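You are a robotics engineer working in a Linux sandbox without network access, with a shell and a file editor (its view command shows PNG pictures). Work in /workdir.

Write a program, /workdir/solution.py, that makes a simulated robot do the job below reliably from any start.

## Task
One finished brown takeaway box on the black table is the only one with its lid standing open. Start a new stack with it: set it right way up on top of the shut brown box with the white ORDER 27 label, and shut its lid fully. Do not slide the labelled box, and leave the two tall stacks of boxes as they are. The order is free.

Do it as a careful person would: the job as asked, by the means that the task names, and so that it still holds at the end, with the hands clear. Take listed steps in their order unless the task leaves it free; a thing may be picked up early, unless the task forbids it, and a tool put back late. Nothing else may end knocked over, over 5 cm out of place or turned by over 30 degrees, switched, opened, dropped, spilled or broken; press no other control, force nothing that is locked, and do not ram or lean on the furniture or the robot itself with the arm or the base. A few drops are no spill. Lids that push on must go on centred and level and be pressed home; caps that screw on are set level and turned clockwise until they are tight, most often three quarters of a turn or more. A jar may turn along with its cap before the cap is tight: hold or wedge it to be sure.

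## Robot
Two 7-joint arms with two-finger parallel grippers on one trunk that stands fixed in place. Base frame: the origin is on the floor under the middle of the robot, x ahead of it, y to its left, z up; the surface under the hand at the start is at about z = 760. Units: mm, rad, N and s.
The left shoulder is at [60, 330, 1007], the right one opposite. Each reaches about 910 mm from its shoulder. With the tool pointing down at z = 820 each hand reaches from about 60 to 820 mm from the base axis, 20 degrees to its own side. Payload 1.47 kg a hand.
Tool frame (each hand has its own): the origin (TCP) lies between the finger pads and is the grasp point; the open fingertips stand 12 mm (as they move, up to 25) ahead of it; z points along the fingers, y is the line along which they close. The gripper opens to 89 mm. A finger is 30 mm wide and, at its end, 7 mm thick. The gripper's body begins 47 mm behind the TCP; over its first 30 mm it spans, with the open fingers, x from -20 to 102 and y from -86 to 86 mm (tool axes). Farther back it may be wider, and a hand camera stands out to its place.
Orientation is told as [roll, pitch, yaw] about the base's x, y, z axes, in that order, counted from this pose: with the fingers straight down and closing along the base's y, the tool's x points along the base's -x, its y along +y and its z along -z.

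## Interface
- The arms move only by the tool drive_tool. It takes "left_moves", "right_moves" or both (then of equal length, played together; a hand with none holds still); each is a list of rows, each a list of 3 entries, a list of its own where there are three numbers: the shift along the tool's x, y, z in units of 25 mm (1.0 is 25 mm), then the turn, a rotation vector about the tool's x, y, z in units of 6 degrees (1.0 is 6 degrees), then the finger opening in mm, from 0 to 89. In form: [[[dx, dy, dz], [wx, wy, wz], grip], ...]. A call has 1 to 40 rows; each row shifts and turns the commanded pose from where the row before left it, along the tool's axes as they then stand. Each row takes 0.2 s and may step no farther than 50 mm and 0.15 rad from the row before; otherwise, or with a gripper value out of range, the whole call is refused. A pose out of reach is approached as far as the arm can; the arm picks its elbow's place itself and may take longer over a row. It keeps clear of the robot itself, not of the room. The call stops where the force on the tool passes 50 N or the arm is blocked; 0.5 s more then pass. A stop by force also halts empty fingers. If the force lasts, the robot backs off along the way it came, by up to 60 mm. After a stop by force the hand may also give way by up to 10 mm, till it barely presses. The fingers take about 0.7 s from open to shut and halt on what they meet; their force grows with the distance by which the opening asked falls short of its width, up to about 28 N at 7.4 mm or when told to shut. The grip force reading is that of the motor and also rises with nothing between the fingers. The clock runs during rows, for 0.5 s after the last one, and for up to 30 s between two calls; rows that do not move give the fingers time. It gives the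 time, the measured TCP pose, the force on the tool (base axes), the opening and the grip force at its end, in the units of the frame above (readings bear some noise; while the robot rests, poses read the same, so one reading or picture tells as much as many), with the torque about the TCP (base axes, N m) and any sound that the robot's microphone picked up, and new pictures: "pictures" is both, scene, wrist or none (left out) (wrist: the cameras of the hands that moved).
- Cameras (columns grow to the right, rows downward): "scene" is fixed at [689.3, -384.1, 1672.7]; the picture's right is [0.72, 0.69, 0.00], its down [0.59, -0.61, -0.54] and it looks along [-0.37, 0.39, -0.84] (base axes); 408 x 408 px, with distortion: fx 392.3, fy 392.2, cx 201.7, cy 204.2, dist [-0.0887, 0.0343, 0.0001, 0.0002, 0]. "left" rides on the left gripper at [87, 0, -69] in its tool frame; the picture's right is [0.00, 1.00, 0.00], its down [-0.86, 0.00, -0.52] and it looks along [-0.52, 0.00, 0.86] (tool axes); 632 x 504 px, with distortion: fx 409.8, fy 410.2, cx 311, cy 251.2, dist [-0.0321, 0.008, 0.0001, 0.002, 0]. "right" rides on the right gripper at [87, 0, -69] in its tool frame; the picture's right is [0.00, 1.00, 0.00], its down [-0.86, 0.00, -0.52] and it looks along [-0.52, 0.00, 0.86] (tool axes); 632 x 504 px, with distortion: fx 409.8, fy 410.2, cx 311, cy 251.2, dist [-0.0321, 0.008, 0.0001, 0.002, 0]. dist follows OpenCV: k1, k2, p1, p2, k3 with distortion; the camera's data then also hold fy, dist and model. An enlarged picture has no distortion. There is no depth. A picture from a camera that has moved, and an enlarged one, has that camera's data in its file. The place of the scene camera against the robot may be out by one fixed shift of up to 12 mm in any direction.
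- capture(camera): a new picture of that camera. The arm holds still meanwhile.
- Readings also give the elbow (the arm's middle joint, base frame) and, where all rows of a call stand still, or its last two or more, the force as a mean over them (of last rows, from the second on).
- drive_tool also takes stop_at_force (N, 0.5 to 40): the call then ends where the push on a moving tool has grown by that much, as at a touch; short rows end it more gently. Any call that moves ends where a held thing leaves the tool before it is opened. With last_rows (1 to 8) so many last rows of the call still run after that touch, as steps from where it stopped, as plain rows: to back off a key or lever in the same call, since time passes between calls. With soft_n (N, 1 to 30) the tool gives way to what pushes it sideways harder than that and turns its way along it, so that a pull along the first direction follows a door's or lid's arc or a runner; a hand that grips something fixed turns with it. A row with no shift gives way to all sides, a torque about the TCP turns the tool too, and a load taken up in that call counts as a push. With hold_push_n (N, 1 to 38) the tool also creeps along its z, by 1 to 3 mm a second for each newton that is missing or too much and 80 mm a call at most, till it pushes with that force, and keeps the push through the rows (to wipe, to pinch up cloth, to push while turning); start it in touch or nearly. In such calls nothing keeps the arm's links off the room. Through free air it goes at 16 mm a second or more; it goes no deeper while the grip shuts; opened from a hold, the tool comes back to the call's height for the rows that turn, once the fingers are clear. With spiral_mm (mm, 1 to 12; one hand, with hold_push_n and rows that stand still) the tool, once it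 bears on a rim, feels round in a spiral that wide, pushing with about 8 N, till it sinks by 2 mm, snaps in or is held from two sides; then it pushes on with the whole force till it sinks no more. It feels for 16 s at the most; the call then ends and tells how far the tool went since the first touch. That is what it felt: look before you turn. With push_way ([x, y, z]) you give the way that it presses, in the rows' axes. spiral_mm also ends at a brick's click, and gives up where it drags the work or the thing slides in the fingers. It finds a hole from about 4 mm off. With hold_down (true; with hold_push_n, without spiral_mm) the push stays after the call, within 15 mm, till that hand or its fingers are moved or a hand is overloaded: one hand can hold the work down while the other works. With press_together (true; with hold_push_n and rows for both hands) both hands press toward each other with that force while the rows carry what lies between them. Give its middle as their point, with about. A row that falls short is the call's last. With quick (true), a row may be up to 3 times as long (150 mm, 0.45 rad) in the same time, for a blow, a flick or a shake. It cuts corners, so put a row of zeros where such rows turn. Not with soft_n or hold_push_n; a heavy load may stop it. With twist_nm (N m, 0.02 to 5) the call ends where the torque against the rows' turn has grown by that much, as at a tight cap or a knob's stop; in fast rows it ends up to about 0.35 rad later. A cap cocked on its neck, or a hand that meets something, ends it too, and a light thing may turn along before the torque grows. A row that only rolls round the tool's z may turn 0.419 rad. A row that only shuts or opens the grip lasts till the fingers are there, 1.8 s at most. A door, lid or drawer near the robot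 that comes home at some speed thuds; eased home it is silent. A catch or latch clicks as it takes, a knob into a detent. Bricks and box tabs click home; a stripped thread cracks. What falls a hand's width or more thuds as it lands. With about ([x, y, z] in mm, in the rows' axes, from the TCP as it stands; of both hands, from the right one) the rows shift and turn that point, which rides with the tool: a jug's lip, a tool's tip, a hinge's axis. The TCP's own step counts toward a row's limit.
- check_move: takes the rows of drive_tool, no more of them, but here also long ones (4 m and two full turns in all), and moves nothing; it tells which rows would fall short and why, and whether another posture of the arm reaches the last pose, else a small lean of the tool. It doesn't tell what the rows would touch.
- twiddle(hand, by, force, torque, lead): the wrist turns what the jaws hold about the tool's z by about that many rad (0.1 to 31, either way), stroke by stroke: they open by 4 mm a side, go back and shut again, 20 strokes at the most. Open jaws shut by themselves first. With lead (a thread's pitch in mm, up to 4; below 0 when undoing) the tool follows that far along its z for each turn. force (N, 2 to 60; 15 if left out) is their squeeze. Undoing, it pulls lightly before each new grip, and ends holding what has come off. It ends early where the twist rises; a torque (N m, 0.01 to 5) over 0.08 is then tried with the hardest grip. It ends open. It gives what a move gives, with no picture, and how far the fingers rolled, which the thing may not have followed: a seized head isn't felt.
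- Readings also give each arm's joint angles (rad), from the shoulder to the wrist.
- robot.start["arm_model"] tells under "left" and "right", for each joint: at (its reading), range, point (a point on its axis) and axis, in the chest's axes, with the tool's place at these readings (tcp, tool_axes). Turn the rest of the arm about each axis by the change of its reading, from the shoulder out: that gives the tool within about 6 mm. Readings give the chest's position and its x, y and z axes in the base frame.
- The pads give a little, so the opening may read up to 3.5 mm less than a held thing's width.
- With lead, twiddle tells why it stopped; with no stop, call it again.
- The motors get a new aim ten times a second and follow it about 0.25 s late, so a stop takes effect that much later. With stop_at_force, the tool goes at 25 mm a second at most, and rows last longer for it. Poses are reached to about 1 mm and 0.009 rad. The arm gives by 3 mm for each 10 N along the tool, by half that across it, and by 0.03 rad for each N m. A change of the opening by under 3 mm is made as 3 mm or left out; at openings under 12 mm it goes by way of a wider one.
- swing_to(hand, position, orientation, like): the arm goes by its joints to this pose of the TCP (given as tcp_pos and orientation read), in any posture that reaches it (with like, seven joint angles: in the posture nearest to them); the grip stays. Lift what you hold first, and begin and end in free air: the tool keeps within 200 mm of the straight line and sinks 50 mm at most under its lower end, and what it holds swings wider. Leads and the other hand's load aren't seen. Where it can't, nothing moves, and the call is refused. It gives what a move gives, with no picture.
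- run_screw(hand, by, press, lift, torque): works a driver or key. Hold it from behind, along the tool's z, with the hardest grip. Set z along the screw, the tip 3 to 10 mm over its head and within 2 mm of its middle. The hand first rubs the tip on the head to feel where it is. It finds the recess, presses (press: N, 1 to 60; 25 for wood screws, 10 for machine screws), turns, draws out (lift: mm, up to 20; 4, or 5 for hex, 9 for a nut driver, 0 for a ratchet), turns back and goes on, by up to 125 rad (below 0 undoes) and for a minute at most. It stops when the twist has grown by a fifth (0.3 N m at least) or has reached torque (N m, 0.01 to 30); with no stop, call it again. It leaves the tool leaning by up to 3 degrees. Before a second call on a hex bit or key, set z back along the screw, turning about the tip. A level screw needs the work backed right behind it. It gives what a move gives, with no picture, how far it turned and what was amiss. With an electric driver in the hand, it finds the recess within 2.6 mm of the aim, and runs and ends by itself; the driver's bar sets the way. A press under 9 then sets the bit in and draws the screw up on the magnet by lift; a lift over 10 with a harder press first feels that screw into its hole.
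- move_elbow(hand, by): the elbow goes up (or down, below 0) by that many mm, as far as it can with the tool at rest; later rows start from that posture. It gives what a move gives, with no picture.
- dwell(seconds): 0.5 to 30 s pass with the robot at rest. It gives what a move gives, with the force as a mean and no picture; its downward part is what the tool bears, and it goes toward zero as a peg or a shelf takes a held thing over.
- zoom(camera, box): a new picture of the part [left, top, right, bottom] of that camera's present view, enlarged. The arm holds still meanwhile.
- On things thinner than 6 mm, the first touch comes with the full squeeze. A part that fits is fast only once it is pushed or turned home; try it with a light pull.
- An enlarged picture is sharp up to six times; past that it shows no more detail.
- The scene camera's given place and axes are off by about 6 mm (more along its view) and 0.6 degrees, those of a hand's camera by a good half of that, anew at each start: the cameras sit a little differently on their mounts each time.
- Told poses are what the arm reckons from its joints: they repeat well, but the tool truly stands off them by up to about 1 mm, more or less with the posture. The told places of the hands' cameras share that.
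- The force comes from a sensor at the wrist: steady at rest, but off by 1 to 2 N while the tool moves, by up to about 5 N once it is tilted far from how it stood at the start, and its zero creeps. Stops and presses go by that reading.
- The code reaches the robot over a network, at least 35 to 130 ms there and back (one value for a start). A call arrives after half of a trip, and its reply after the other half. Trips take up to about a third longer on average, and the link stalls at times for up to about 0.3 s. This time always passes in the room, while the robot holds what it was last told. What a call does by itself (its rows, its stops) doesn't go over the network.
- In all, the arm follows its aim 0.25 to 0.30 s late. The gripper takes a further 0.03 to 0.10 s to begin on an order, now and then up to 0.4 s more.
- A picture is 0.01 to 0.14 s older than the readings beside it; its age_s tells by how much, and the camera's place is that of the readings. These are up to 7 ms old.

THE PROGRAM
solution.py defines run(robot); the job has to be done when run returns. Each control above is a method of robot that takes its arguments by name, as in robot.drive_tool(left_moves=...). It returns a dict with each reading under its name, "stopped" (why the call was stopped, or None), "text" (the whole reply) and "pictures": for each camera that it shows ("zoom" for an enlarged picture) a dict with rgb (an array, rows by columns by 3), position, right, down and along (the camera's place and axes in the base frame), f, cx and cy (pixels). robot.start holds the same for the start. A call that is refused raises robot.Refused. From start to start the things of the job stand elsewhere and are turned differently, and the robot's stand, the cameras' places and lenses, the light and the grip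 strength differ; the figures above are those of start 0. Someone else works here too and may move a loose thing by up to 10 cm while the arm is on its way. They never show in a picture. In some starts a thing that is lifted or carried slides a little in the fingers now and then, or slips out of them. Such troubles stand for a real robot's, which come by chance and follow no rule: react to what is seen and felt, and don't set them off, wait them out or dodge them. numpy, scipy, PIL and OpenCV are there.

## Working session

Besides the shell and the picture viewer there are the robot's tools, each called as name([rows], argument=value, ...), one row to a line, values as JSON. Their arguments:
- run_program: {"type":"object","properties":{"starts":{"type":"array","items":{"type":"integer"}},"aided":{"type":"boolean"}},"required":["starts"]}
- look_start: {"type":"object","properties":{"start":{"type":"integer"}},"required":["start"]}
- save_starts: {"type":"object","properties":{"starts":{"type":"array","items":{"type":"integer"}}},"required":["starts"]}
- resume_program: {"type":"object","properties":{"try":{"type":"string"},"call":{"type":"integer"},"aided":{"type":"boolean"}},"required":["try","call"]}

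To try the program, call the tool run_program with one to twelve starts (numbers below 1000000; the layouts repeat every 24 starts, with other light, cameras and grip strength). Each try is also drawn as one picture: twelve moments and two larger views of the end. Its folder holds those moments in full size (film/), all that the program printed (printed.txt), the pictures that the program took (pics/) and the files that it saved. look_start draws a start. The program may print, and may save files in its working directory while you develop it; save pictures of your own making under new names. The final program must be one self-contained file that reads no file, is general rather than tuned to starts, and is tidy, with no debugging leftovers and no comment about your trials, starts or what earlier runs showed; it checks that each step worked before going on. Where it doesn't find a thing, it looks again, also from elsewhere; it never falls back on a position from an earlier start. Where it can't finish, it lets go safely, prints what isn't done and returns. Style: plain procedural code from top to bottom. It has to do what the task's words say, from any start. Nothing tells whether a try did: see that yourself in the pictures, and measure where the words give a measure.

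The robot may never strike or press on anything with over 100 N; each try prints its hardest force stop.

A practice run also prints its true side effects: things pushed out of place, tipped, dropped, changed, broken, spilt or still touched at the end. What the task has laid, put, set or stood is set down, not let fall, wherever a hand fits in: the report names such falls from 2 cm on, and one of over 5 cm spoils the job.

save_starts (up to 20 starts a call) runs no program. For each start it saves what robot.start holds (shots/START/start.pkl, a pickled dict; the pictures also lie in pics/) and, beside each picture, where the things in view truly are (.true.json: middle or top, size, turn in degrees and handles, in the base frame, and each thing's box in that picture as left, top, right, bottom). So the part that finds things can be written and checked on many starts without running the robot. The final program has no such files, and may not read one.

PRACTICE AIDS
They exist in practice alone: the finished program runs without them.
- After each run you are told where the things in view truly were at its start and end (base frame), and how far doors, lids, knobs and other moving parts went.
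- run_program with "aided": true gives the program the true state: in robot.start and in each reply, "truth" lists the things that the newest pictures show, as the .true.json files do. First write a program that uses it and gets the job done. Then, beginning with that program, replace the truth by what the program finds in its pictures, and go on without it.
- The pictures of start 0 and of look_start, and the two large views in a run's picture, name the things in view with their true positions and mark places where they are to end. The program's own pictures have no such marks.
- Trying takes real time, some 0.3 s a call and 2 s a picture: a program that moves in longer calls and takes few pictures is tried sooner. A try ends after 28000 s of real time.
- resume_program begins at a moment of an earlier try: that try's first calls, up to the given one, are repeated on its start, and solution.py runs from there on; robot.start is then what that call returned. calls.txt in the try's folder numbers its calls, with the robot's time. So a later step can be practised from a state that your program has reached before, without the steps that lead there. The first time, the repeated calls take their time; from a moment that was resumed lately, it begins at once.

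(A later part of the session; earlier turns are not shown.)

```bash
cd /workdir; mkdir -p dev; cat > dev/summ.py <<'E'
import json,pickle,numpy as np,cv2
for s in range(24):
    d=pickle.load(open(f'shots/{s}/start.pkl','rb'))
    seen={}
    for c in ['scene','right','left']:
        for t in json.load(open(f'shots/{s}/pics/000_{c}.true.json'))['things']:
            seen[(t['name'],tuple(t['centre']))]=t
    print(s,'L',d['left_tcp_pos'],'R',d['right_tcp_pos'],'cam',d['pictures']['scene']['position'])
    for t in seen.values():
        if 'cardboard' in t['name']: continue
        t=dict(t);t.pop('box',None);print('    ',t)
for g in range(4):
    rows=[]
    for s in range(g*6,g*6+6):
        d=pickle.load(open(f'shots/{s}/start.pkl','rb'))['pictures']
        ims=[cv2.resize(d['scene']['rgb'],(315,315)),cv2.resize(d['right']['rgb'],(395,315)),cv2.resize(d['left']['rgb'],(395,315))]
        r=np.hstack(ims);cv2.putText(r,str(s),(5,25),0,1,(255,0,0),2);rows.append(r)
    im=np.hstack([np.vstack(rows[:3]),np.vstack(rows[3:])])
    cv2.imwrite(f'dev/m{g}.png',im[...,::-1])
E
python3 dev/summ.py
```

```text
0 L [314.7, 61.5, 1235.9] R [335.6, -201.8, 1229.3] cam [ 689.3 -384.1 1672.7]
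     {'name': 'takeaway box', 'centre': [470.0, -131.0, 789.0], 'size': [234.0, 219.0, 58.0], 'yaw': 90.0, 'tilt': 0, 'foot_top_z': [760.0, 818.0]}
     {'name': 'box lid', 'centre': [470.0, 50.0, 874.0], 'handles': [[470.0, 32.0, 1002.0]], 'moves': 'turns', 'axis': [-1.0, 0.0, 0.0], 'pivot': [470.0, -14.0, 761.0], 'now': 98.0, 'shut_open': [0.0, 98.0]}
1 L [388.8, 50.7, 1203.3] R [310.5, -238.5, 1232.1] cam [ 756.5 -591.1 1553.8]
     {'name': 'takeaway box', 'centre': [570.0, -181.0, 789.0], 'size': [234.0, 219.0, 58.0], 'yaw': 90.0, 'tilt': 0, 'foot_top_z': [760.0, 818.0]}
     {'name': 'box lid', 'centre': [570.0, 0.0, 874.0], 'handles': [[570.0, -18.0, 1002.0]], 'moves': 'turns', 'axis': [-1.0, 0.0, 0.0], 'pivot': [570.0, -64.0, 761.0], 'now': 98.0, 'shut_open': [0.0, 98.0]}
     {'name': 'box lid', 'centre': [550.0, 184.0, 808.0], 'handles': [[550.0, 307.0, 773.0]], 'moves': 'turns', 'axis': [1.0, 0.0, 0.0], 'pivot': [550.0, 63.0, 761.0], 'now': -0.0, 'shut_open': [0.0, 98.0]}
2 L [369.9, 128.0, 1153.7] R [340.0, -195.0, 1144.6] cam [ 902.7  -96.  1682.2]
     {'name': 'takeaway box', 'centre': [520.0, -81.0, 789.0], 'size': [234.0, 219.0, 58.0], 'yaw': 90.0, 'tilt': 0, 'foot_top_z': [760.0, 818.0]}
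     {'name': 'box lid', 'centre': [520.0, 100.0, 874.0], 'handles': [[520.0, 82.0, 1002.0]], 'moves': 'turns', 'axis': [-1.0, 0.0, 0.0], 'pivot': [520.0, 36.0, 761.0], 'now': 98.0, 'shut_open': [0.0, 98.0]}
     {'name': 'box lid', 'centre': [523.0, 253.0, 808.0], 'handles': [[516.0, 130.0, 773.0]], 'moves': 'turns', 'axis': [-1.0, 0.06, 0.0], 'pivot': [530.0, 373.0, 761.0], 'now': -0.0, 'shut_open': [0.0, 98.0]}
     {'name': 'sleeve of 6 oz foam cups', 'centre': [709.0, -378.0, 975.0], 'size': [72.0, 72.0, 430.0], 'yaw': -90.0, 'tilt': 0, 'foot_top_z': [760.0, 1190.0]}
3 L [363.0, 146.5, 1225.5] R [358.9, -155.9, 1207.6] cam [ 986.9 -435.5 1490.6]
     {'name': 'takeaway box', 'centre': [570.0, -131.0, 789.0], 'size': [234.0, 219.0, 58.0], 'yaw': 90.0, 'tilt': 0, 'foot_top_z': [760.0, 818.0]}
     {'name': 'order box', 'centre': [550.0, 230.0, 789.0], 'size': [234.0, 219.0, 58.0], 'yaw': -90.0, 'tilt': 0, 'foot_top_z': [760.0, 818.0]}
     {'name': 'box lid', 'centre': [570.0, 50.0, 874.0], 'handles': [[570.0, 32.0, 1002.0]], 'moves': 'turns', 'axis': [-1.0, 0.0, 0.0], 'pivot': [570.0, -14.0, 761.0], 'now': 98.0, 'shut_open': [0.0, 98.0]}
4 L [457.6, 70.9, 1137.2] R [317.6, -229.7, 1163.4] cam [ 815.7 -551.4 1529.7]
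     {'name': 'takeaway box', 'centre': [520.0, -181.0, 789.0], 'size': [234.0, 219.0, 58.0], 'yaw': 90.0, 'tilt': 0, 'foot_top_z': [760.0, 818.0]}
     {'name': 'box lid', 'centre': [520.0, 0.0, 874.0], 'handles': [[520.0, -18.0, 1002.0]], 'moves': 'turns', 'axis': [-1.0, 0.0, 0.0], 'pivot': [520.0, -64.0, 761.0], 'now': 98.0, 'shut_open': [0.0, 98.0]}
     {'name': 'box lid', 'centre': [500.0, 184.0, 808.0], 'handles': [[500.0, 307.0, 773.0]], 'moves': 'turns', 'axis': [1.0, 0.0, 0.0], 'pivot': [500.0, 63.0, 761.0], 'now': -0.0, 'shut_open': [0.0, 98.0]}
     {'name': 'kitchen roll pack', 'centre': [847.0, 203.0, 1060.0], 'size': [204.0, 103.0, 200.0], 'yaw': -91.0, 'tilt': 0, 'foot_top_z': [960.0, 1160.0]}
     {'name': 'purple toilet roll pack', 'centre': [881.0, -16.0, 1045.0], 'size': [182.0, 92.0, 190.0], 'yaw': -89.0, 'tilt': 0, 'foot_top_z': [950.0, 1140.0]}
5 L [353.6, 167.8, 1220.9] R [366.5, -137.5, 1189.7] cam [ 837.8 -419.2 1544.7]
     {'name': 'takeaway box', 'centre': [520.0, -80.0, 789.0], 'size': [234.0, 219.0, 58.0], 'yaw': 90.0, 'tilt': 0, 'foot_top_z': [760.0, 818.0]}
     {'name': 'box lid', 'centre': [520.0, 100.0, 874.0], 'handles': [[520.0, 82.0, 1002.0]], 'moves': 'turns', 'axis': [-1.0, 0.0, 0.0], 'pivot': [520.0, 37.0, 761.0], 'now': 98.0, 'shut_open': [0.0, 98.0]}
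6 L [370.2, 127.1, 1241.5] R [329.9, -210.4, 1234.6] cam [ 286.3  719.9 1468.1]
     {'name': 'takeaway box', 'centre': [570.0, -131.0, 789.0], 'size': [234.0, 219.0, 58.0], 'yaw': 90.0, 'tilt': 0, 'foot_top_z': [760.0, 818.0]}
     {'name': 'order box', 'centre': [550.0, 230.0, 789.0], 'size': [234.0, 219.0, 58.0], 'yaw': -90.0, 'tilt': 0, 'foot_top_z': [760.0, 818.0]}
     {'name': 'box lid', 'centre': [570.0, 50.0, 874.0], 'handles': [[570.0, 32.0, 1002.0]], 'moves': 'turns', 'axis': [-1.0, 0.0, 0.0], 'pivot': [570.0, -14.0, 761.0], 'now': 98.0, 'shut_open': [0.0, 98.0]}
7 L [376.6, 107.8, 1154.3] R [348.4, -179.1, 1179.1] cam [ 618.4 -409.7 1683.8]
     {'name': 'takeaway box', 'centre': [470.0, -131.0, 789.0], 'size': [234.0, 219.0, 58.0], 'yaw': 90.0, 'tilt': 0, 'foot_top_z': [760.0, 818.0]}
     {'name': 'box lid', 'centre': [470.0, 50.0, 874.0], 'handles': [[470.0, 32.0, 1002.0]], 'moves': 'turns', 'axis': [-1.0, 0.0, 0.0], 'pivot': [470.0, -14.0, 761.0], 'now': 98.0, 'shut_open': [0.0, 98.0]}
     {'name': 'box lid', 'centre': [450.0, 234.0, 808.0], 'handles': [[450.0, 357.0, 773.0]], 'moves': 'turns', 'axis': [1.0, 0.0, 0.0], 'pivot': [450.0, 113.0, 761.0], 'now': -0.0, 'shut_open': [0.0, 98.0]}
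     {'name': 'sleeve of 6 oz foam cups', 'centre': [659.0, -428.0, 975.0], 'size': [72.0, 72.0, 430.0], 'yaw': -90.0, 'tilt': 0, 'foot_top_z': [760.0, 1190.0]}
8 L [370.5, 127.0, 1212.6] R [351.9, -170.0, 1223.9] cam [ 905.5 -319.9 1647.4]
     {'name': 'takeaway box', 'centre': [570.0, -131.0, 789.0], 'size': [234.0, 219.0, 58.0], 'yaw': 90.0, 'tilt': 0, 'foot_top_z': [760.0, 818.0]}
     {'name': 'box lid', 'centre': [570.0, 50.0, 874.0], 'handles': [[570.0, 32.0, 1002.0]], 'moves': 'turns', 'axis': [-1.0, 0.0, 0.0], 'pivot': [570.0, -14.0, 761.0], 'now': 98.0, 'shut_open': [0.0, 98.0]}
9 L [375.4, 111.0, 1169.2] R [338.8, -195.0, 1168.5] cam [ 745.4 -466.8 1558.6]
     {'name': 'takeaway box', 'centre': [520.0, -81.0, 789.0], 'size': [234.0, 219.0, 58.0], 'yaw': 90.0, 'tilt': 0, 'foot_top_z': [760.0, 818.0]}
     {'name': 'box lid', 'centre': [520.0, 100.0, 874.0], 'handles': [[520.0, 82.0, 1002.0]], 'moves': 'turns', 'axis': [-1.0, 0.0, 0.0], 'pivot': [520.0, 36.0, 761.0], 'now': 98.0, 'shut_open': [0.0, 98.0]}
     {'name': 'box lid', 'centre': [500.0, 284.0, 808.0], 'handles': [[500.0, 407.0, 773.0]], 'moves': 'turns', 'axis': [1.0, 0.0, 0.0], 'pivot': [500.0, 163.0, 761.0], 'now': -0.0, 'shut_open': [0.0, 98.0]}
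10 L [360.8, 152.2, 1225.4] R [364.6, -143.1, 1193.8] cam [ 803.6 -337.2 1662. ]
     {'name': 'takeaway box', 'centre': [570.0, -81.0, 789.0], 'size': [234.0, 219.0, 58.0], 'yaw': 90.0, 'tilt': 0, 'foot_top_z': [760.0, 818.0]}
     {'name': 'box lid', 'centre': [570.0, 100.0, 874.0], 'handles': [[570.0, 82.0, 1002.0]], 'moves': 'turns', 'axis': [-1.0, 0.0, 0.0], 'pivot': [570.0, 36.0, 761.0], 'now': 98.0, 'shut_open': [0.0, 98.0]}
11 L [366.2, 137.9, 1210.2] R [337.0, -199.7, 1154.1] cam [ 839.1  631.4 1460.9]
     {'name': 'takeaway box', 'centre': [520.0, -131.0, 789.0], 'size': [234.0, 219.0, 58.0], 'yaw': 90.0, 'tilt': 0, 'foot_top_z': [760.0, 818.0]}
     {'name': 'order box', 'centre': [500.0, 230.0, 789.0], 'size': [234.0, 219.0, 58.0], 'yaw': -90.0, 'tilt': 0, 'foot_top_z': [760.0, 818.0]}
     {'name': 'box lid', 'centre': [520.0, 50.0, 874.0], 'handles': [[520.0, 32.0, 1002.0]], 'moves': 'turns', 'axis': [-1.0, 0.0, 0.0], 'pivot': [520.0, -14.0, 761.0], 'now': 98.0, 'shut_open': [0.0, 98.0]}
     {'name': 'box lid', 'centre': [500.0, 234.0, 808.0], 'handles': [[500.0, 357.0, 773.0]], 'moves': 'turns', 'axis': [1.0, 0.0, 0.0], 'pivot': [500.0, 113.0, 761.0], 'now': -0.0, 'shut_open': [0.0, 98.0]}
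12 L [385.6, 66.6, 1210.3] R [305.4, -245.8, 1176.5] cam [ 773.3 -650.3 1565.2]
     {'name': 'takeaway box', 'centre': [620.0, -230.0, 789.0], 'size': [234.0, 219.0, 58.0], 'yaw': 90.0, 'tilt': 0, 'foot_top_z': [760.0, 818.0]}
     {'name': 'order box', 'centre': [610.0, 209.0, 789.0], 'size': [234.0, 219.0, 58.0], 'yaw': -75.0, 'tilt': 0, 'foot_top_z': [760.0, 818.0]}
     {'name': 'box lid', 'centre': [620.0, -50.0, 874.0], 'handles': [[620.0, -68.0, 1002.0]], 'moves': 'turns', 'axis': [-1.0, 0.0, 0.0], 'pivot': [620.0, -113.0, 761.0], 'now': 98.0, 'shut_open': [0.0, 98.0]}
13 L [358.0, 160.0, 1178.7] R [348.7, -178.2, 1133.3] cam [ 938.4 -375.6 1985.3]
     {'name': 'takeaway box', 'centre': [520.0, -81.0, 789.0], 'size': [234.0, 219.0, 58.0], 'yaw': 90.0, 'tilt': 0, 'foot_top_z': [760.0, 818.0]}
     {'name': 'box lid', 'centre': [520.0, 100.0, 874.0], 'handles': [[520.0, 82.0, 1002.0]], 'moves': 'turns', 'axis': [-1.0, 0.0, 0.0], 'pivot': [520.0, 36.0, 761.0], 'now': 98.0, 'shut_open': [0.0, 98.0]}
     {'name': 'box lid', 'centre': [500.0, 284.0, 808.0], 'handles': [[500.0, 407.0, 773.0]], 'moves': 'turns', 'axis': [1.0, 0.0, 0.0], 'pivot': [500.0, 163.0, 761.0], 'now': -0.0, 'shut_open': [0.0, 98.0]}
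     {'name': 'sleeve of 6 oz foam cups', 'centre': [709.0, -378.0, 975.0], 'size': [72.0, 72.0, 430.0], 'yaw': -90.0, 'tilt': 0, 'foot_top_z': [760.0, 1190.0]}
14 L [374.1, 117.0, 1166.4] R [338.4, -197.9, 1187.1] cam [ 663.6 -402.7 1671.5]
     {'name': 'takeaway box', 'centre': [470.0, -131.0, 789.0], 'size': [234.0, 219.0, 58.0], 'yaw': 90.0, 'tilt': 0, 'foot_top_z': [760.0, 818.0]}
     {'name': 'box lid', 'centre': [470.0, 50.0, 874.0], 'handles': [[470.0, 32.0, 1002.0]], 'moves': 'turns', 'axis': [-1.0, 0.0, 0.0], 'pivot': [470.0, -14.0, 761.0], 'now': 98.0, 'shut_open': [0.0, 98.0]}
     {'name': 'box lid', 'centre': [450.0, 234.0, 808.0], 'handles': [[450.0, 357.0, 773.0]], 'moves': 'turns', 'axis': [1.0, 0.0, 0.0], 'pivot': [450.0, 113.0, 761.0], 'now': -0.0, 'shut_open': [0.0, 98.0]}
     {'name': 'sleeve of 6 oz foam cups', 'centre': [659.0, -428.0, 975.0], 'size': [72.0, 72.0, 430.0], 'yaw': -90.0, 'tilt': 0, 'foot_top_z': [760.0, 1190.0]}
15 L [383.8, 78.1, 1149.5] R [351.1, -301.6, 1133.1] cam [-109.5 -442.3 1526.1]
     {'name': 'takeaway box', 'centre': [470.0, -181.0, 789.0], 'size': [234.0, 219.0, 58.0], 'yaw': 90.0, 'tilt': 0, 'foot_top_z': [760.0, 818.0]}
     {'name': 'box lid', 'centre': [470.0, 0.0, 874.0], 'handles': [[470.0, -18.0, 1002.0]], 'moves': 'turns', 'axis': [-1.0, 0.0, 0.0], 'pivot': [470.0, -64.0, 761.0], 'now': 98.0, 'shut_open': [0.0, 98.0]}
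     {'name': 'box lid', 'centre': [450.0, 184.0, 808.0], 'handles': [[450.0, 307.0, 773.0]], 'moves': 'turns', 'axis': [1.0, 0.0, 0.0], 'pivot': [450.0, 63.0, 761.0], 'now': -0.0, 'shut_open': [0.0, 98.0]}
     {'name': 'sleeve of 6 oz foam cups', 'centre': [659.0, -478.0, 975.0], 'size': [72.0, 72.0, 430.0], 'yaw': -90.0, 'tilt': 0, 'foot_top_z': [760.0, 1190.0]}
     {'name': 'rubber ball', 'centre': [525.0, -475.0, 782.0], 'size': [45.0, 45.0, 45.0], 'yaw': -138.0, 'tilt': 0, 'foot_top_z': [760.0, 805.0]}
     {'name': 'phone', 'centre': [562.0, -412.0, 765.0], 'size': [76.0, 162.0, 9.0], 'yaw': -83.0, 'tilt': 0, 'foot_top_z': [760.0, 769.0]}
     {'name': 'kitchen roll pack', 'centre': [797.0, 203.0, 1060.0], 'size': [204.0, 103.0, 200.0], 'yaw': -91.0, 'tilt': 0, 'foot_top_z': [960.0, 1160.0]}
     {'name': 'sleeve of 6 oz foam cups', 'centre': [727.0, -449.0, 945.0], 'size': [70.0, 70.0, 370.0], 'yaw': -90.0, 'tilt': 0, 'foot_top_z': [760.0, 1130.0]}
     {'name': 'kitchen roll pack', 'centre': [800.0, 200.0, 1260.0], 'size': [204.0, 103.0, 200.0], 'yaw': -90.0, 'tilt': 0, 'foot_top_z': [1160.0, 1360.0]}
16 L [350.5, 175.2, 1214.7] R [356.4, -162.9, 1227.0] cam [ 966.  -182.7 1603.6]
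     {'name': 'takeaway box', 'centre': [520.0, -81.0, 789.0], 'size': [234.0, 219.0, 58.0], 'yaw': 90.0, 'tilt': 0, 'foot_top_z': [760.0, 818.0]}
     {'name': 'box lid', 'centre': [520.0, 100.0, 874.0], 'handles': [[520.0, 82.0, 1002.0]], 'moves': 'turns', 'axis': [-1.0, 0.0, 0.0], 'pivot': [520.0, 36.0, 761.0], 'now': 98.0, 'shut_open': [0.0, 98.0]}
     {'name': 'box lid', 'centre': [500.0, 284.0, 808.0], 'handles': [[500.0, 407.0, 773.0]], 'moves': 'turns', 'axis': [1.0, 0.0, 0.0], 'pivot': [500.0, 163.0, 761.0], 'now': -0.0, 'shut_open': [0.0, 98.0]}
17 L [353.4, 168.4, 1189.3] R [353.3, -171.2, 1228.1] cam [ 972.9 -409.  1477.9]
     {'name': 'takeaway box', 'centre': [570.0, -81.0, 789.0], 'size': [234.0, 219.0, 58.0], 'yaw': 90.0, 'tilt': 0, 'foot_top_z': [760.0, 818.0]}
     {'name': 'order box', 'centre': [505.0, 286.0, 789.0], 'size': [234.0, 219.0, 58.0], 'yaw': 164.0, 'tilt': 0, 'foot_top_z': [760.0, 818.0]}
     {'name': 'box lid', 'centre': [570.0, 100.0, 874.0], 'handles': [[570.0, 82.0, 1002.0]], 'moves': 'turns', 'axis': [-1.0, 0.0, 0.0], 'pivot': [570.0, 36.0, 761.0], 'now': 98.0, 'shut_open': [0.0, 98.0]}
     {'name': 'box lid', 'centre': [508.0, 285.0, 808.0], 'handles': [[626.0, 250.0, 773.0]], 'moves': 'turns', 'axis': [-0.28, -0.96, 0.0], 'pivot': [392.0, 318.0, 761.0], 'now': -0.0, 'shut_open': [0.0, 98.0]}
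18 L [318.7, 35.6, 1162.7] R [299.8, -252.0, 1236.0] cam [ 883.2 -337.1 1608. ]
     {'name': 'takeaway box', 'centre': [470.0, -180.0, 789.0], 'size': [234.0, 219.0, 58.0], 'yaw': 90.0, 'tilt': 0, 'foot_top_z': [760.0, 818.0]}
     {'name': 'box lid', 'centre': [470.0, 0.0, 874.0], 'handles': [[470.0, -18.0, 1002.0]], 'moves': 'turns', 'axis': [-1.0, 0.0, 0.0], 'pivot': [470.0, -63.0, 761.0], 'now': 98.0, 'shut_open': [0.0, 98.0]}
     {'name': 'box lid', 'centre': [450.0, 184.0, 808.0], 'handles': [[450.0, 307.0, 773.0]], 'moves': 'turns', 'axis': [1.0, 0.0, 0.0], 'pivot': [450.0, 64.0, 761.0], 'now': -0.0, 'shut_open': [0.0, 98.0]}
19 L [379.4, 99.0, 1225.1] R [323.9, -220.6, 1182.9] cam [ 837.7  602.1 1476.1]
     {'name': 'takeaway box', 'centre': [570.0, -181.0, 789.0], 'size': [234.0, 219.0, 58.0], 'yaw': 90.0, 'tilt': 0, 'foot_top_z': [760.0, 818.0]}
     {'name': 'order box', 'centre': [550.0, 180.0, 789.0], 'size': [234.0, 219.0, 58.0], 'yaw': -90.0, 'tilt': 0, 'foot_top_z': [760.0, 818.0]}
     {'name': 'box lid', 'centre': [570.0, 0.0, 874.0], 'handles': [[570.0, -18.0, 1002.0]], 'moves': 'turns', 'axis': [-1.0, 0.0, 0.0], 'pivot': [570.0, -64.0, 761.0], 'now': 98.0, 'shut_open': [0.0, 98.0]}
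20 L [352.4, 171.5, 1206.8] R [347.7, -179.0, 1228.1] cam [ 879.1 -217.4 1618.1]
     {'name': 'takeaway box', 'centre': [470.0, -81.0, 789.0], 'size': [234.0, 219.0, 58.0], 'yaw': 90.0, 'tilt': 0, 'foot_top_z': [760.0, 818.0]}
     {'name': 'box lid', 'centre': [470.0, 100.0, 874.0], 'handles': [[470.0, 82.0, 1002.0]], 'moves': 'turns', 'axis': [-1.0, 0.0, 0.0], 'pivot': [470.0, 36.0, 761.0], 'now': 98.0, 'shut_open': [0.0, 98.0]}
     {'name': 'box lid', 'centre': [450.0, 284.0, 808.0], 'handles': [[450.0, 407.0, 773.0]], 'moves': 'turns', 'axis': [1.0, 0.0, 0.0], 'pivot': [450.0, 163.0, 761.0], 'now': -0.0, 'shut_open': [0.0, 98.0]}
     {'name': 'sleeve of 6 oz foam cups', 'centre': [659.0, -378.0, 975.0], 'size': [72.0, 72.0, 430.0], 'yaw': -90.0, 'tilt': 0, 'foot_top_z': [760.0, 1190.0]}
21 L [384.7, 72.6, 1207.2] R [330.0, -210.7, 1218.4] cam [1159.4 -343.6 1938.9]
     {'name': 'takeaway box', 'centre': [570.0, -181.0, 789.0], 'size': [234.0, 219.0, 58.0], 'yaw': 90.0, 'tilt': 0, 'foot_top_z': [760.0, 818.0]}
     {'name': 'box lid', 'centre': [570.0, 0.0, 874.0], 'handles': [[570.0, -18.0, 1002.0]], 'moves': 'turns', 'axis': [-1.0, 0.0, 0.0], 'pivot': [570.0, -64.0, 761.0], 'now': 98.0, 'shut_open': [0.0, 98.0]}
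     {'name': 'box lid', 'centre': [550.0, 184.0, 808.0], 'handles': [[550.0, 307.0, 773.0]], 'moves': 'turns', 'axis': [1.0, 0.0, 0.0], 'pivot': [550.0, 63.0, 761.0], 'now': -0.0, 'shut_open': [0.0, 98.0]}
22 L [318.8, 30.8, 1148.3] R [318.4, -228.1, 1173.4] cam [1073.1 -625.  1808.6]
     {'name': 'takeaway box', 'centre': [520.0, -181.0, 789.0], 'size': [234.0, 219.0, 58.0], 'yaw': 90.0, 'tilt': 0, 'foot_top_z': [760.0, 818.0]}
     {'name': 'order box', 'centre': [500.0, 180.0, 789.0], 'size': [234.0, 219.0, 58.0], 'yaw': -90.0, 'tilt': 0, 'foot_top_z': [760.0, 818.0]}
     {'name': 'box lid', 'centre': [520.0, 0.0, 874.0], 'handles': [[520.0, -18.0, 1002.0]], 'moves': 'turns', 'axis': [-1.0, 0.0, 0.0], 'pivot': [520.0, -64.0, 761.0], 'now': 98.0, 'shut_open': [0.0, 98.0]}
     {'name': 'box lid', 'centre': [500.0, 184.0, 808.0], 'handles': [[500.0, 307.0, 773.0]], 'moves': 'turns', 'axis': [1.0, 0.0, 0.0], 'pivot': [500.0, 63.0, 761.0], 'now': -0.0, 'shut_open': [0.0, 98.0]}
23 L [385.5, 69.7, 1167.2] R [332.1, -207.3, 1199.5] cam [ 984.4 -306.5 1623.3]
     {'name': 'takeaway box', 'centre': [570.0, -181.0, 789.0], 'size': [234.0, 219.0, 58.0], 'yaw': 90.0, 'tilt': 0, 'foot_top_z': [760.0, 818.0]}
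     {'name': 'order box', 'centre': [550.0, 180.0, 789.0], 'size': [234.0, 219.0, 58.0], 'yaw': -90.0, 'tilt': 0, 'foot_top_z': [760.0, 818.0]}
     {'name': 'box lid', 'centre': [570.0, 0.0, 874.0], 'handles': [[570.0, -18.0, 1002.0]], 'moves': 'turns', 'axis': [-1.0, 0.0, 0.0], 'pivot': [570.0, -64.0, 761.0], 'now': 98.0, 'shut_open': [0.0, 98.0]}
     {'name': 'box lid', 'centre': [550.0, 184.0, 808.0], 'handles': [[550.0, 307.0, 773.0]], 'moves': 'turns', 'axis': [1.0, 0.0, 0.0], 'pivot': [550.0, 63.0, 761.0], 'now': -0.0, 'shut_open': [0.0, 98.0]}
```

View /workdir/dev/m0.png

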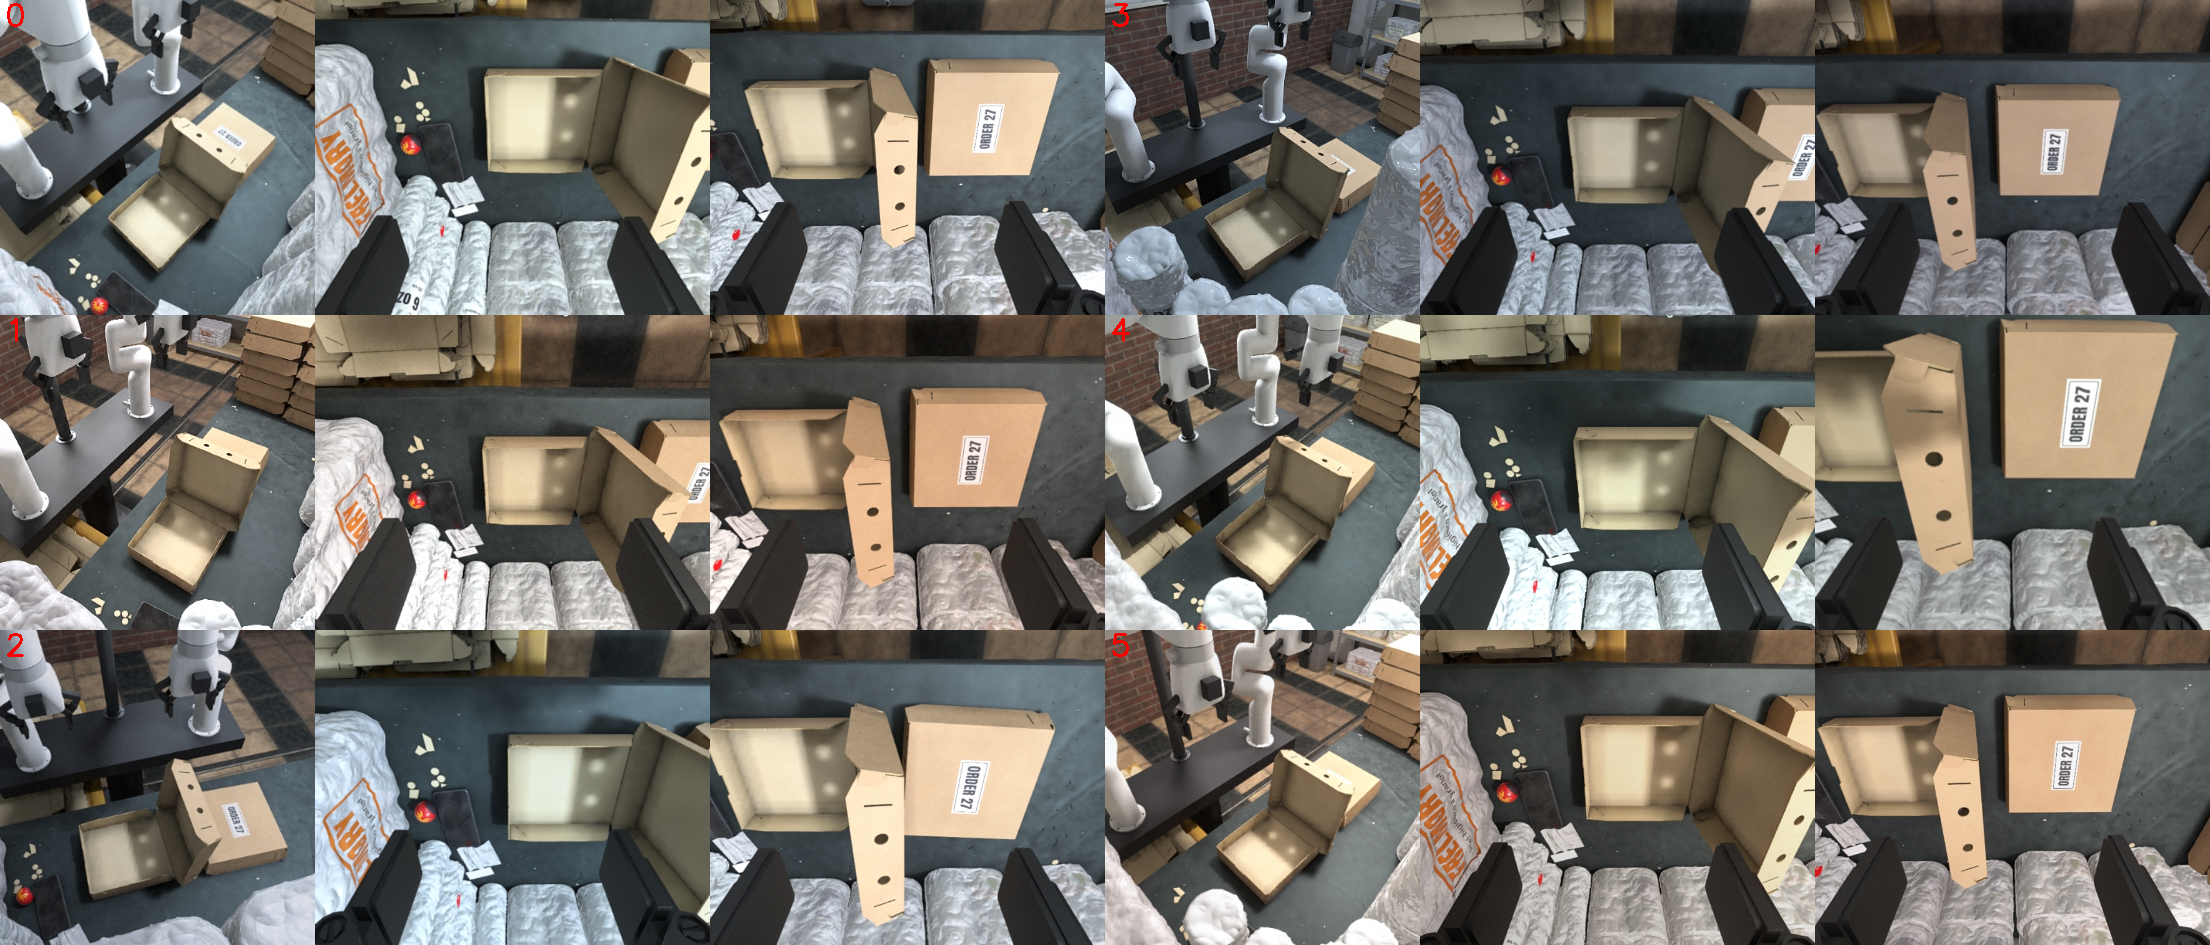

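View /workdir/dev/m2.png

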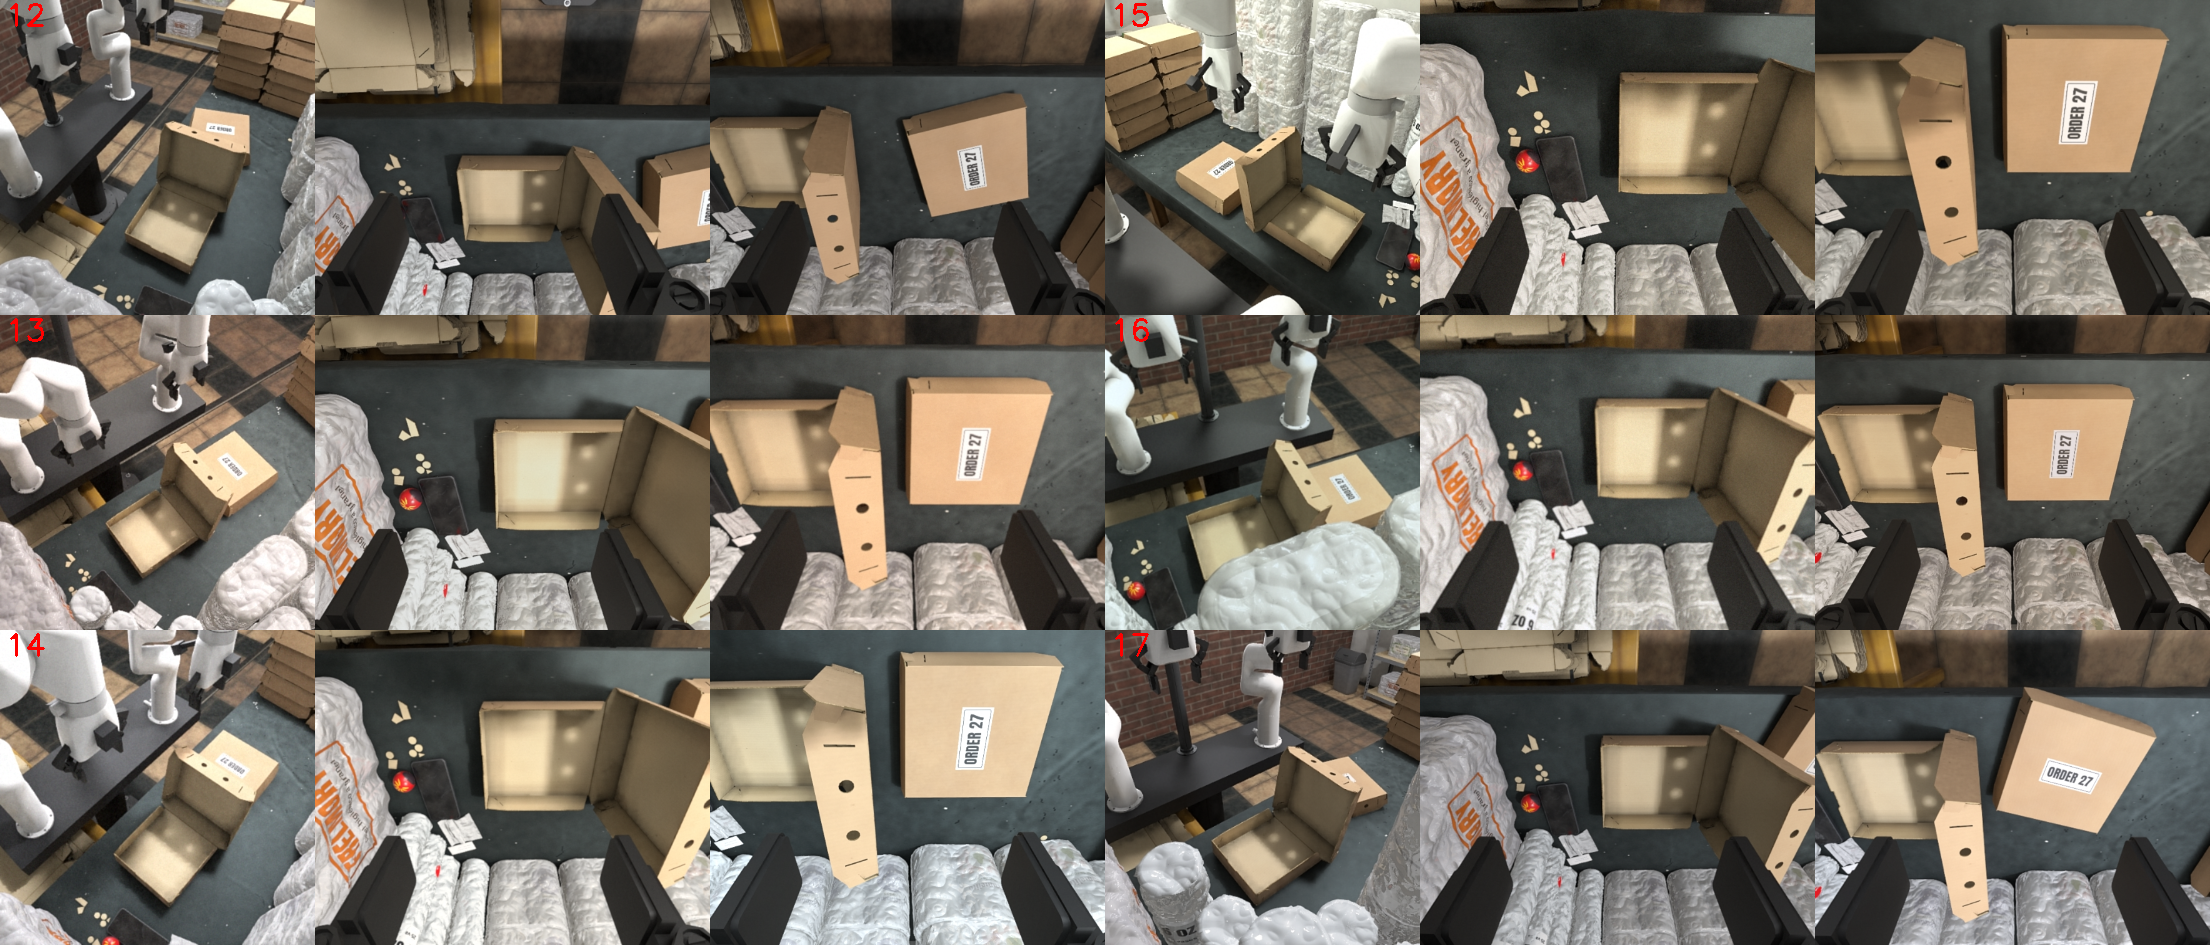

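View /workdir/dev/m1.png

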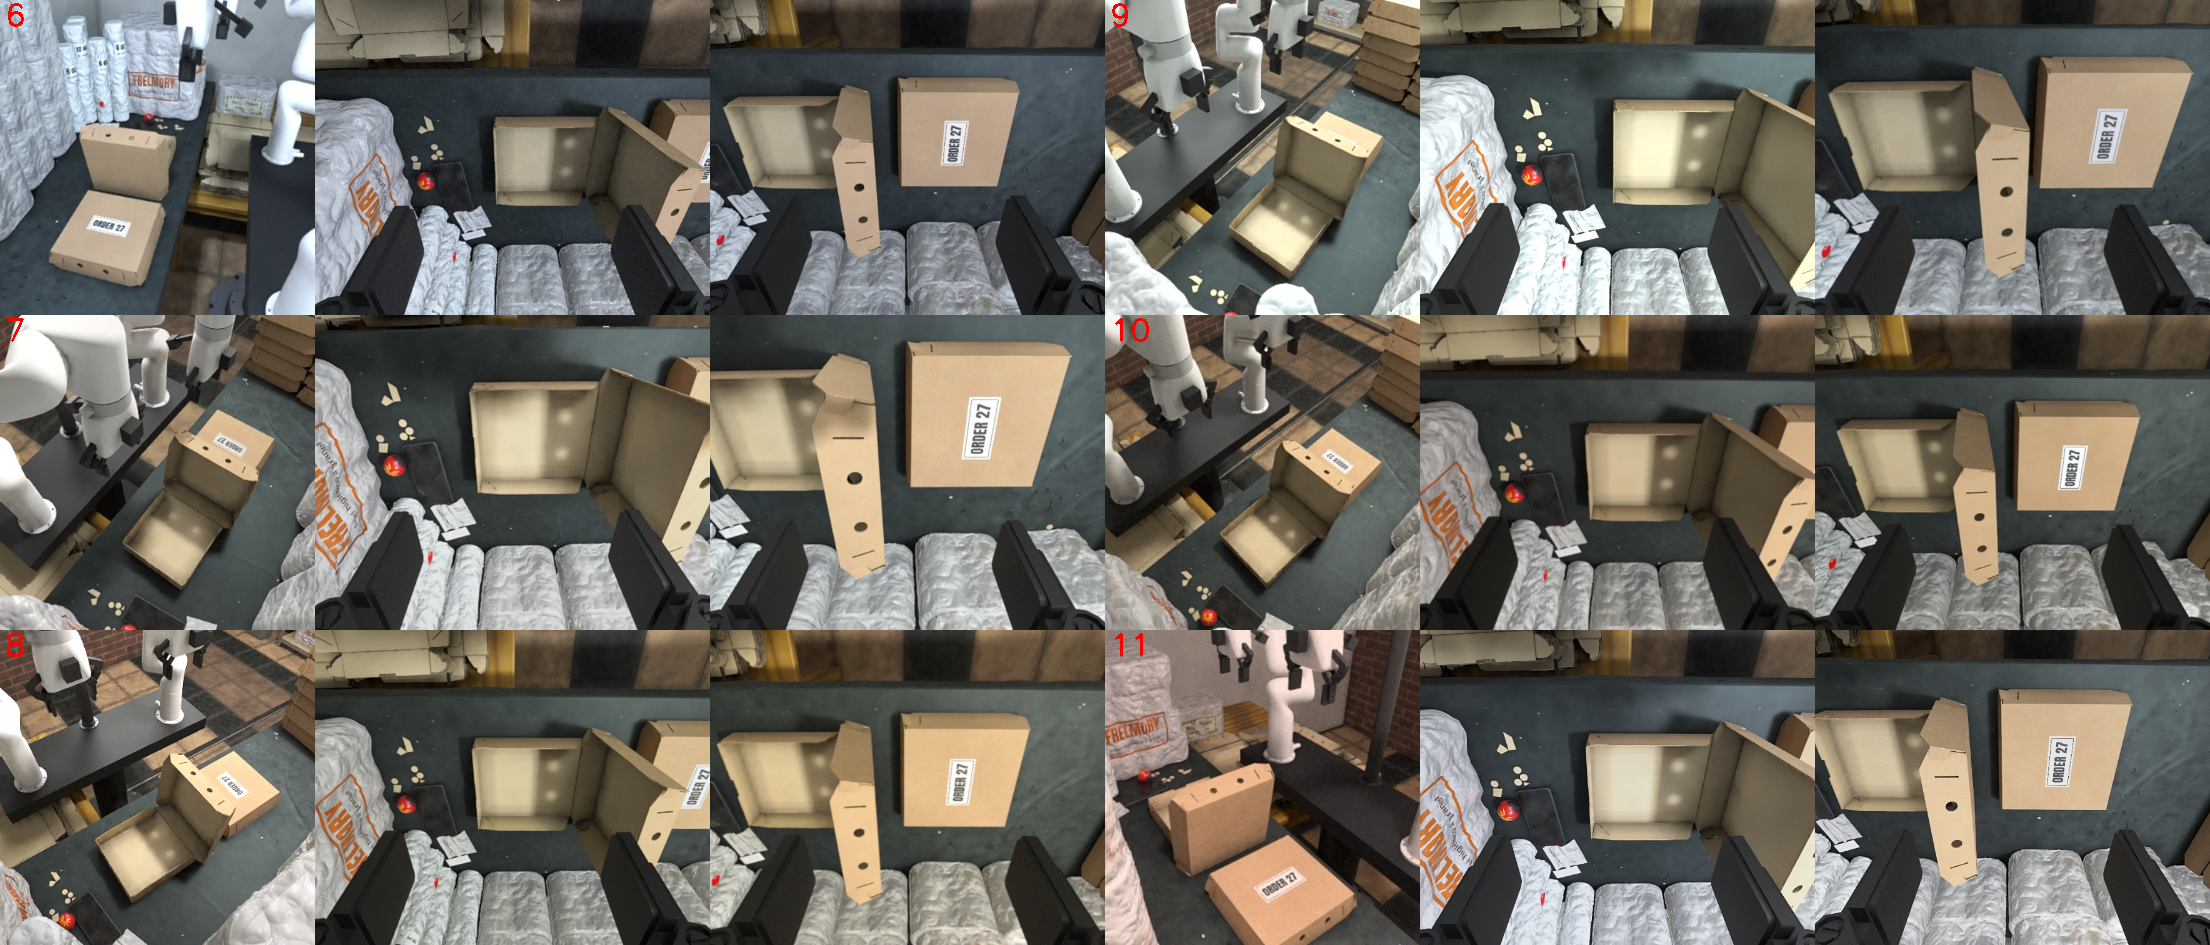

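View /workdir/dev/m3.png

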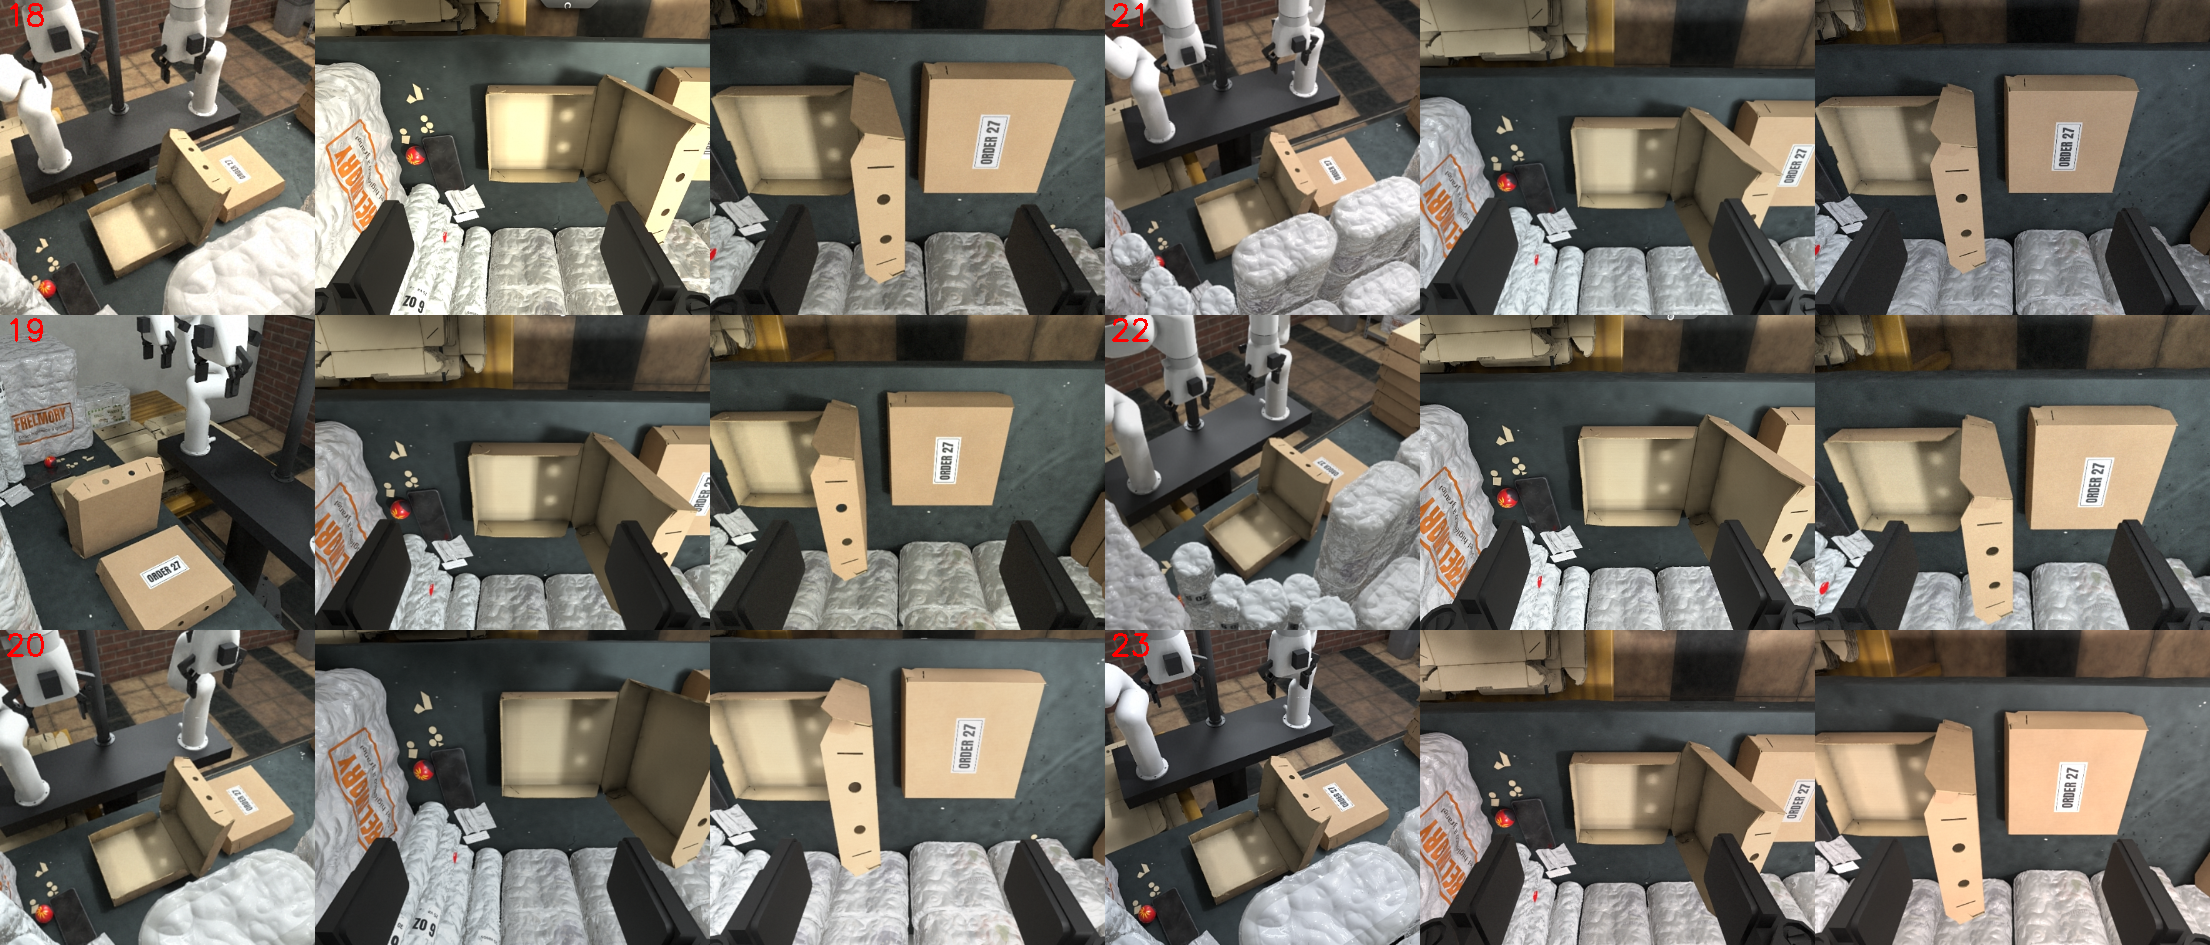

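```bash
cd /workdir; cat > dev/base.py <<'E'
import numpy as np, cv2, pickle
from scipy.spatial.transform import Rotation as Rot
DOWN = np.diag([-1.0, 1.0, -1.0])
S = {}
def note(r):
    S['r'] = r
    return r
def pose(hand):
    r = S['r']
    return np.array(r[hand+'_tcp_pos'], float), Rot.from_euler('xyz', r[hand+'_orientation']).as_matrix() @ DOWN
def ori(roll=0,pitch=0,yaw=0):
    return Rot.from_euler('xyz',[roll,pitch,yaw],degrees=True).as_matrix() @ DOWN
def rows_to(p, R, targets, grip, step=40.0, turn=0.13):
    rows=[]
    for q,Q in targets:
        q=np.array(q,float)
        w=Rot.from_matrix(R.T@Q).as_rotvec()
        n=max(1,int(np.ceil(max(np.linalg.norm(q-p)/step,np.linalg.norm(w)/turn))))
        d=(q-p)/n
        for i in range(n):
            rows.append([(R.T@d/25).tolist(),(np.degrees(w/n)/6).tolist(),float(grip)])
            R=R@Rot.from_rotvec(w/n).as_matrix()
        p=q
    return rows
def move(robot,hand,targets,grip,step=40.0,turn=0.13,**kw):
    p,R=pose(hand)
    rows=rows_to(p,R,targets,grip,step,turn)
    for i in range(0,len(rows),40):
        r=note(robot.drive_tool(**{hand+'_moves':rows[i:i+40]},**kw))
        if r['stopped']: break
    return r
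def show(tag,hand):
    r=S['r']
    print(tag,'t',r['t'],r[hand+'_tcp_pos'],r[hand+'_orientation'],'F',r[hand+'_ft_force'],'M',r[hand+'_moment'],'w',r[hand+'_width'],r[hand+'_gripper_force'],'stop',r['stopped'])
def truth(r,names=('takeaway box','box lid','order box')):
    T=r.get('truth')
    if T is None: return
    for t in T:
        if t['name'] in names: print('   ',{k:v for k,v in t.items() if k in('name','centre','yaw','tilt','now','pivot','handles')})
N=[0]
def keep(r,tag):
    N[0]+=1
    pickle.dump(dict(r),open(f'k{N[0]:02d}_{tag}.pkl','wb'))
E
cat > dev/e1.py <<'E'
def run(robot):
    r=note(robot.start); print(r['truth'])
    c=np.array([470,-131,760.])
    r=move(robot,'left',[((300,330,1200),ori())],89)
    show('a','left')
    views=[('right',(400,-150,1080),ori(0,10,0)),
           ('right',(430,-260,1000),ori(0,-10,70)),
           ('right',(300,-100,900),ori(0,-30,0)),
           ('left',(330,230,900),ori(0,-30,0)),
           ('left',(470,400,950),ori(0,-20,-90))]
    for h,p,R in views:
        r=move(robot,h,[(p,R)],89,pictures='wrist'); show('v',h); print(r['text']); keep(r,h)
        if h=='right' and p[0]==300: move(robot,h,[((300,-250,1100),ori())],89)
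E
cat dev/base.py dev/e1.py > solution.py
```

```text
(no output)
```

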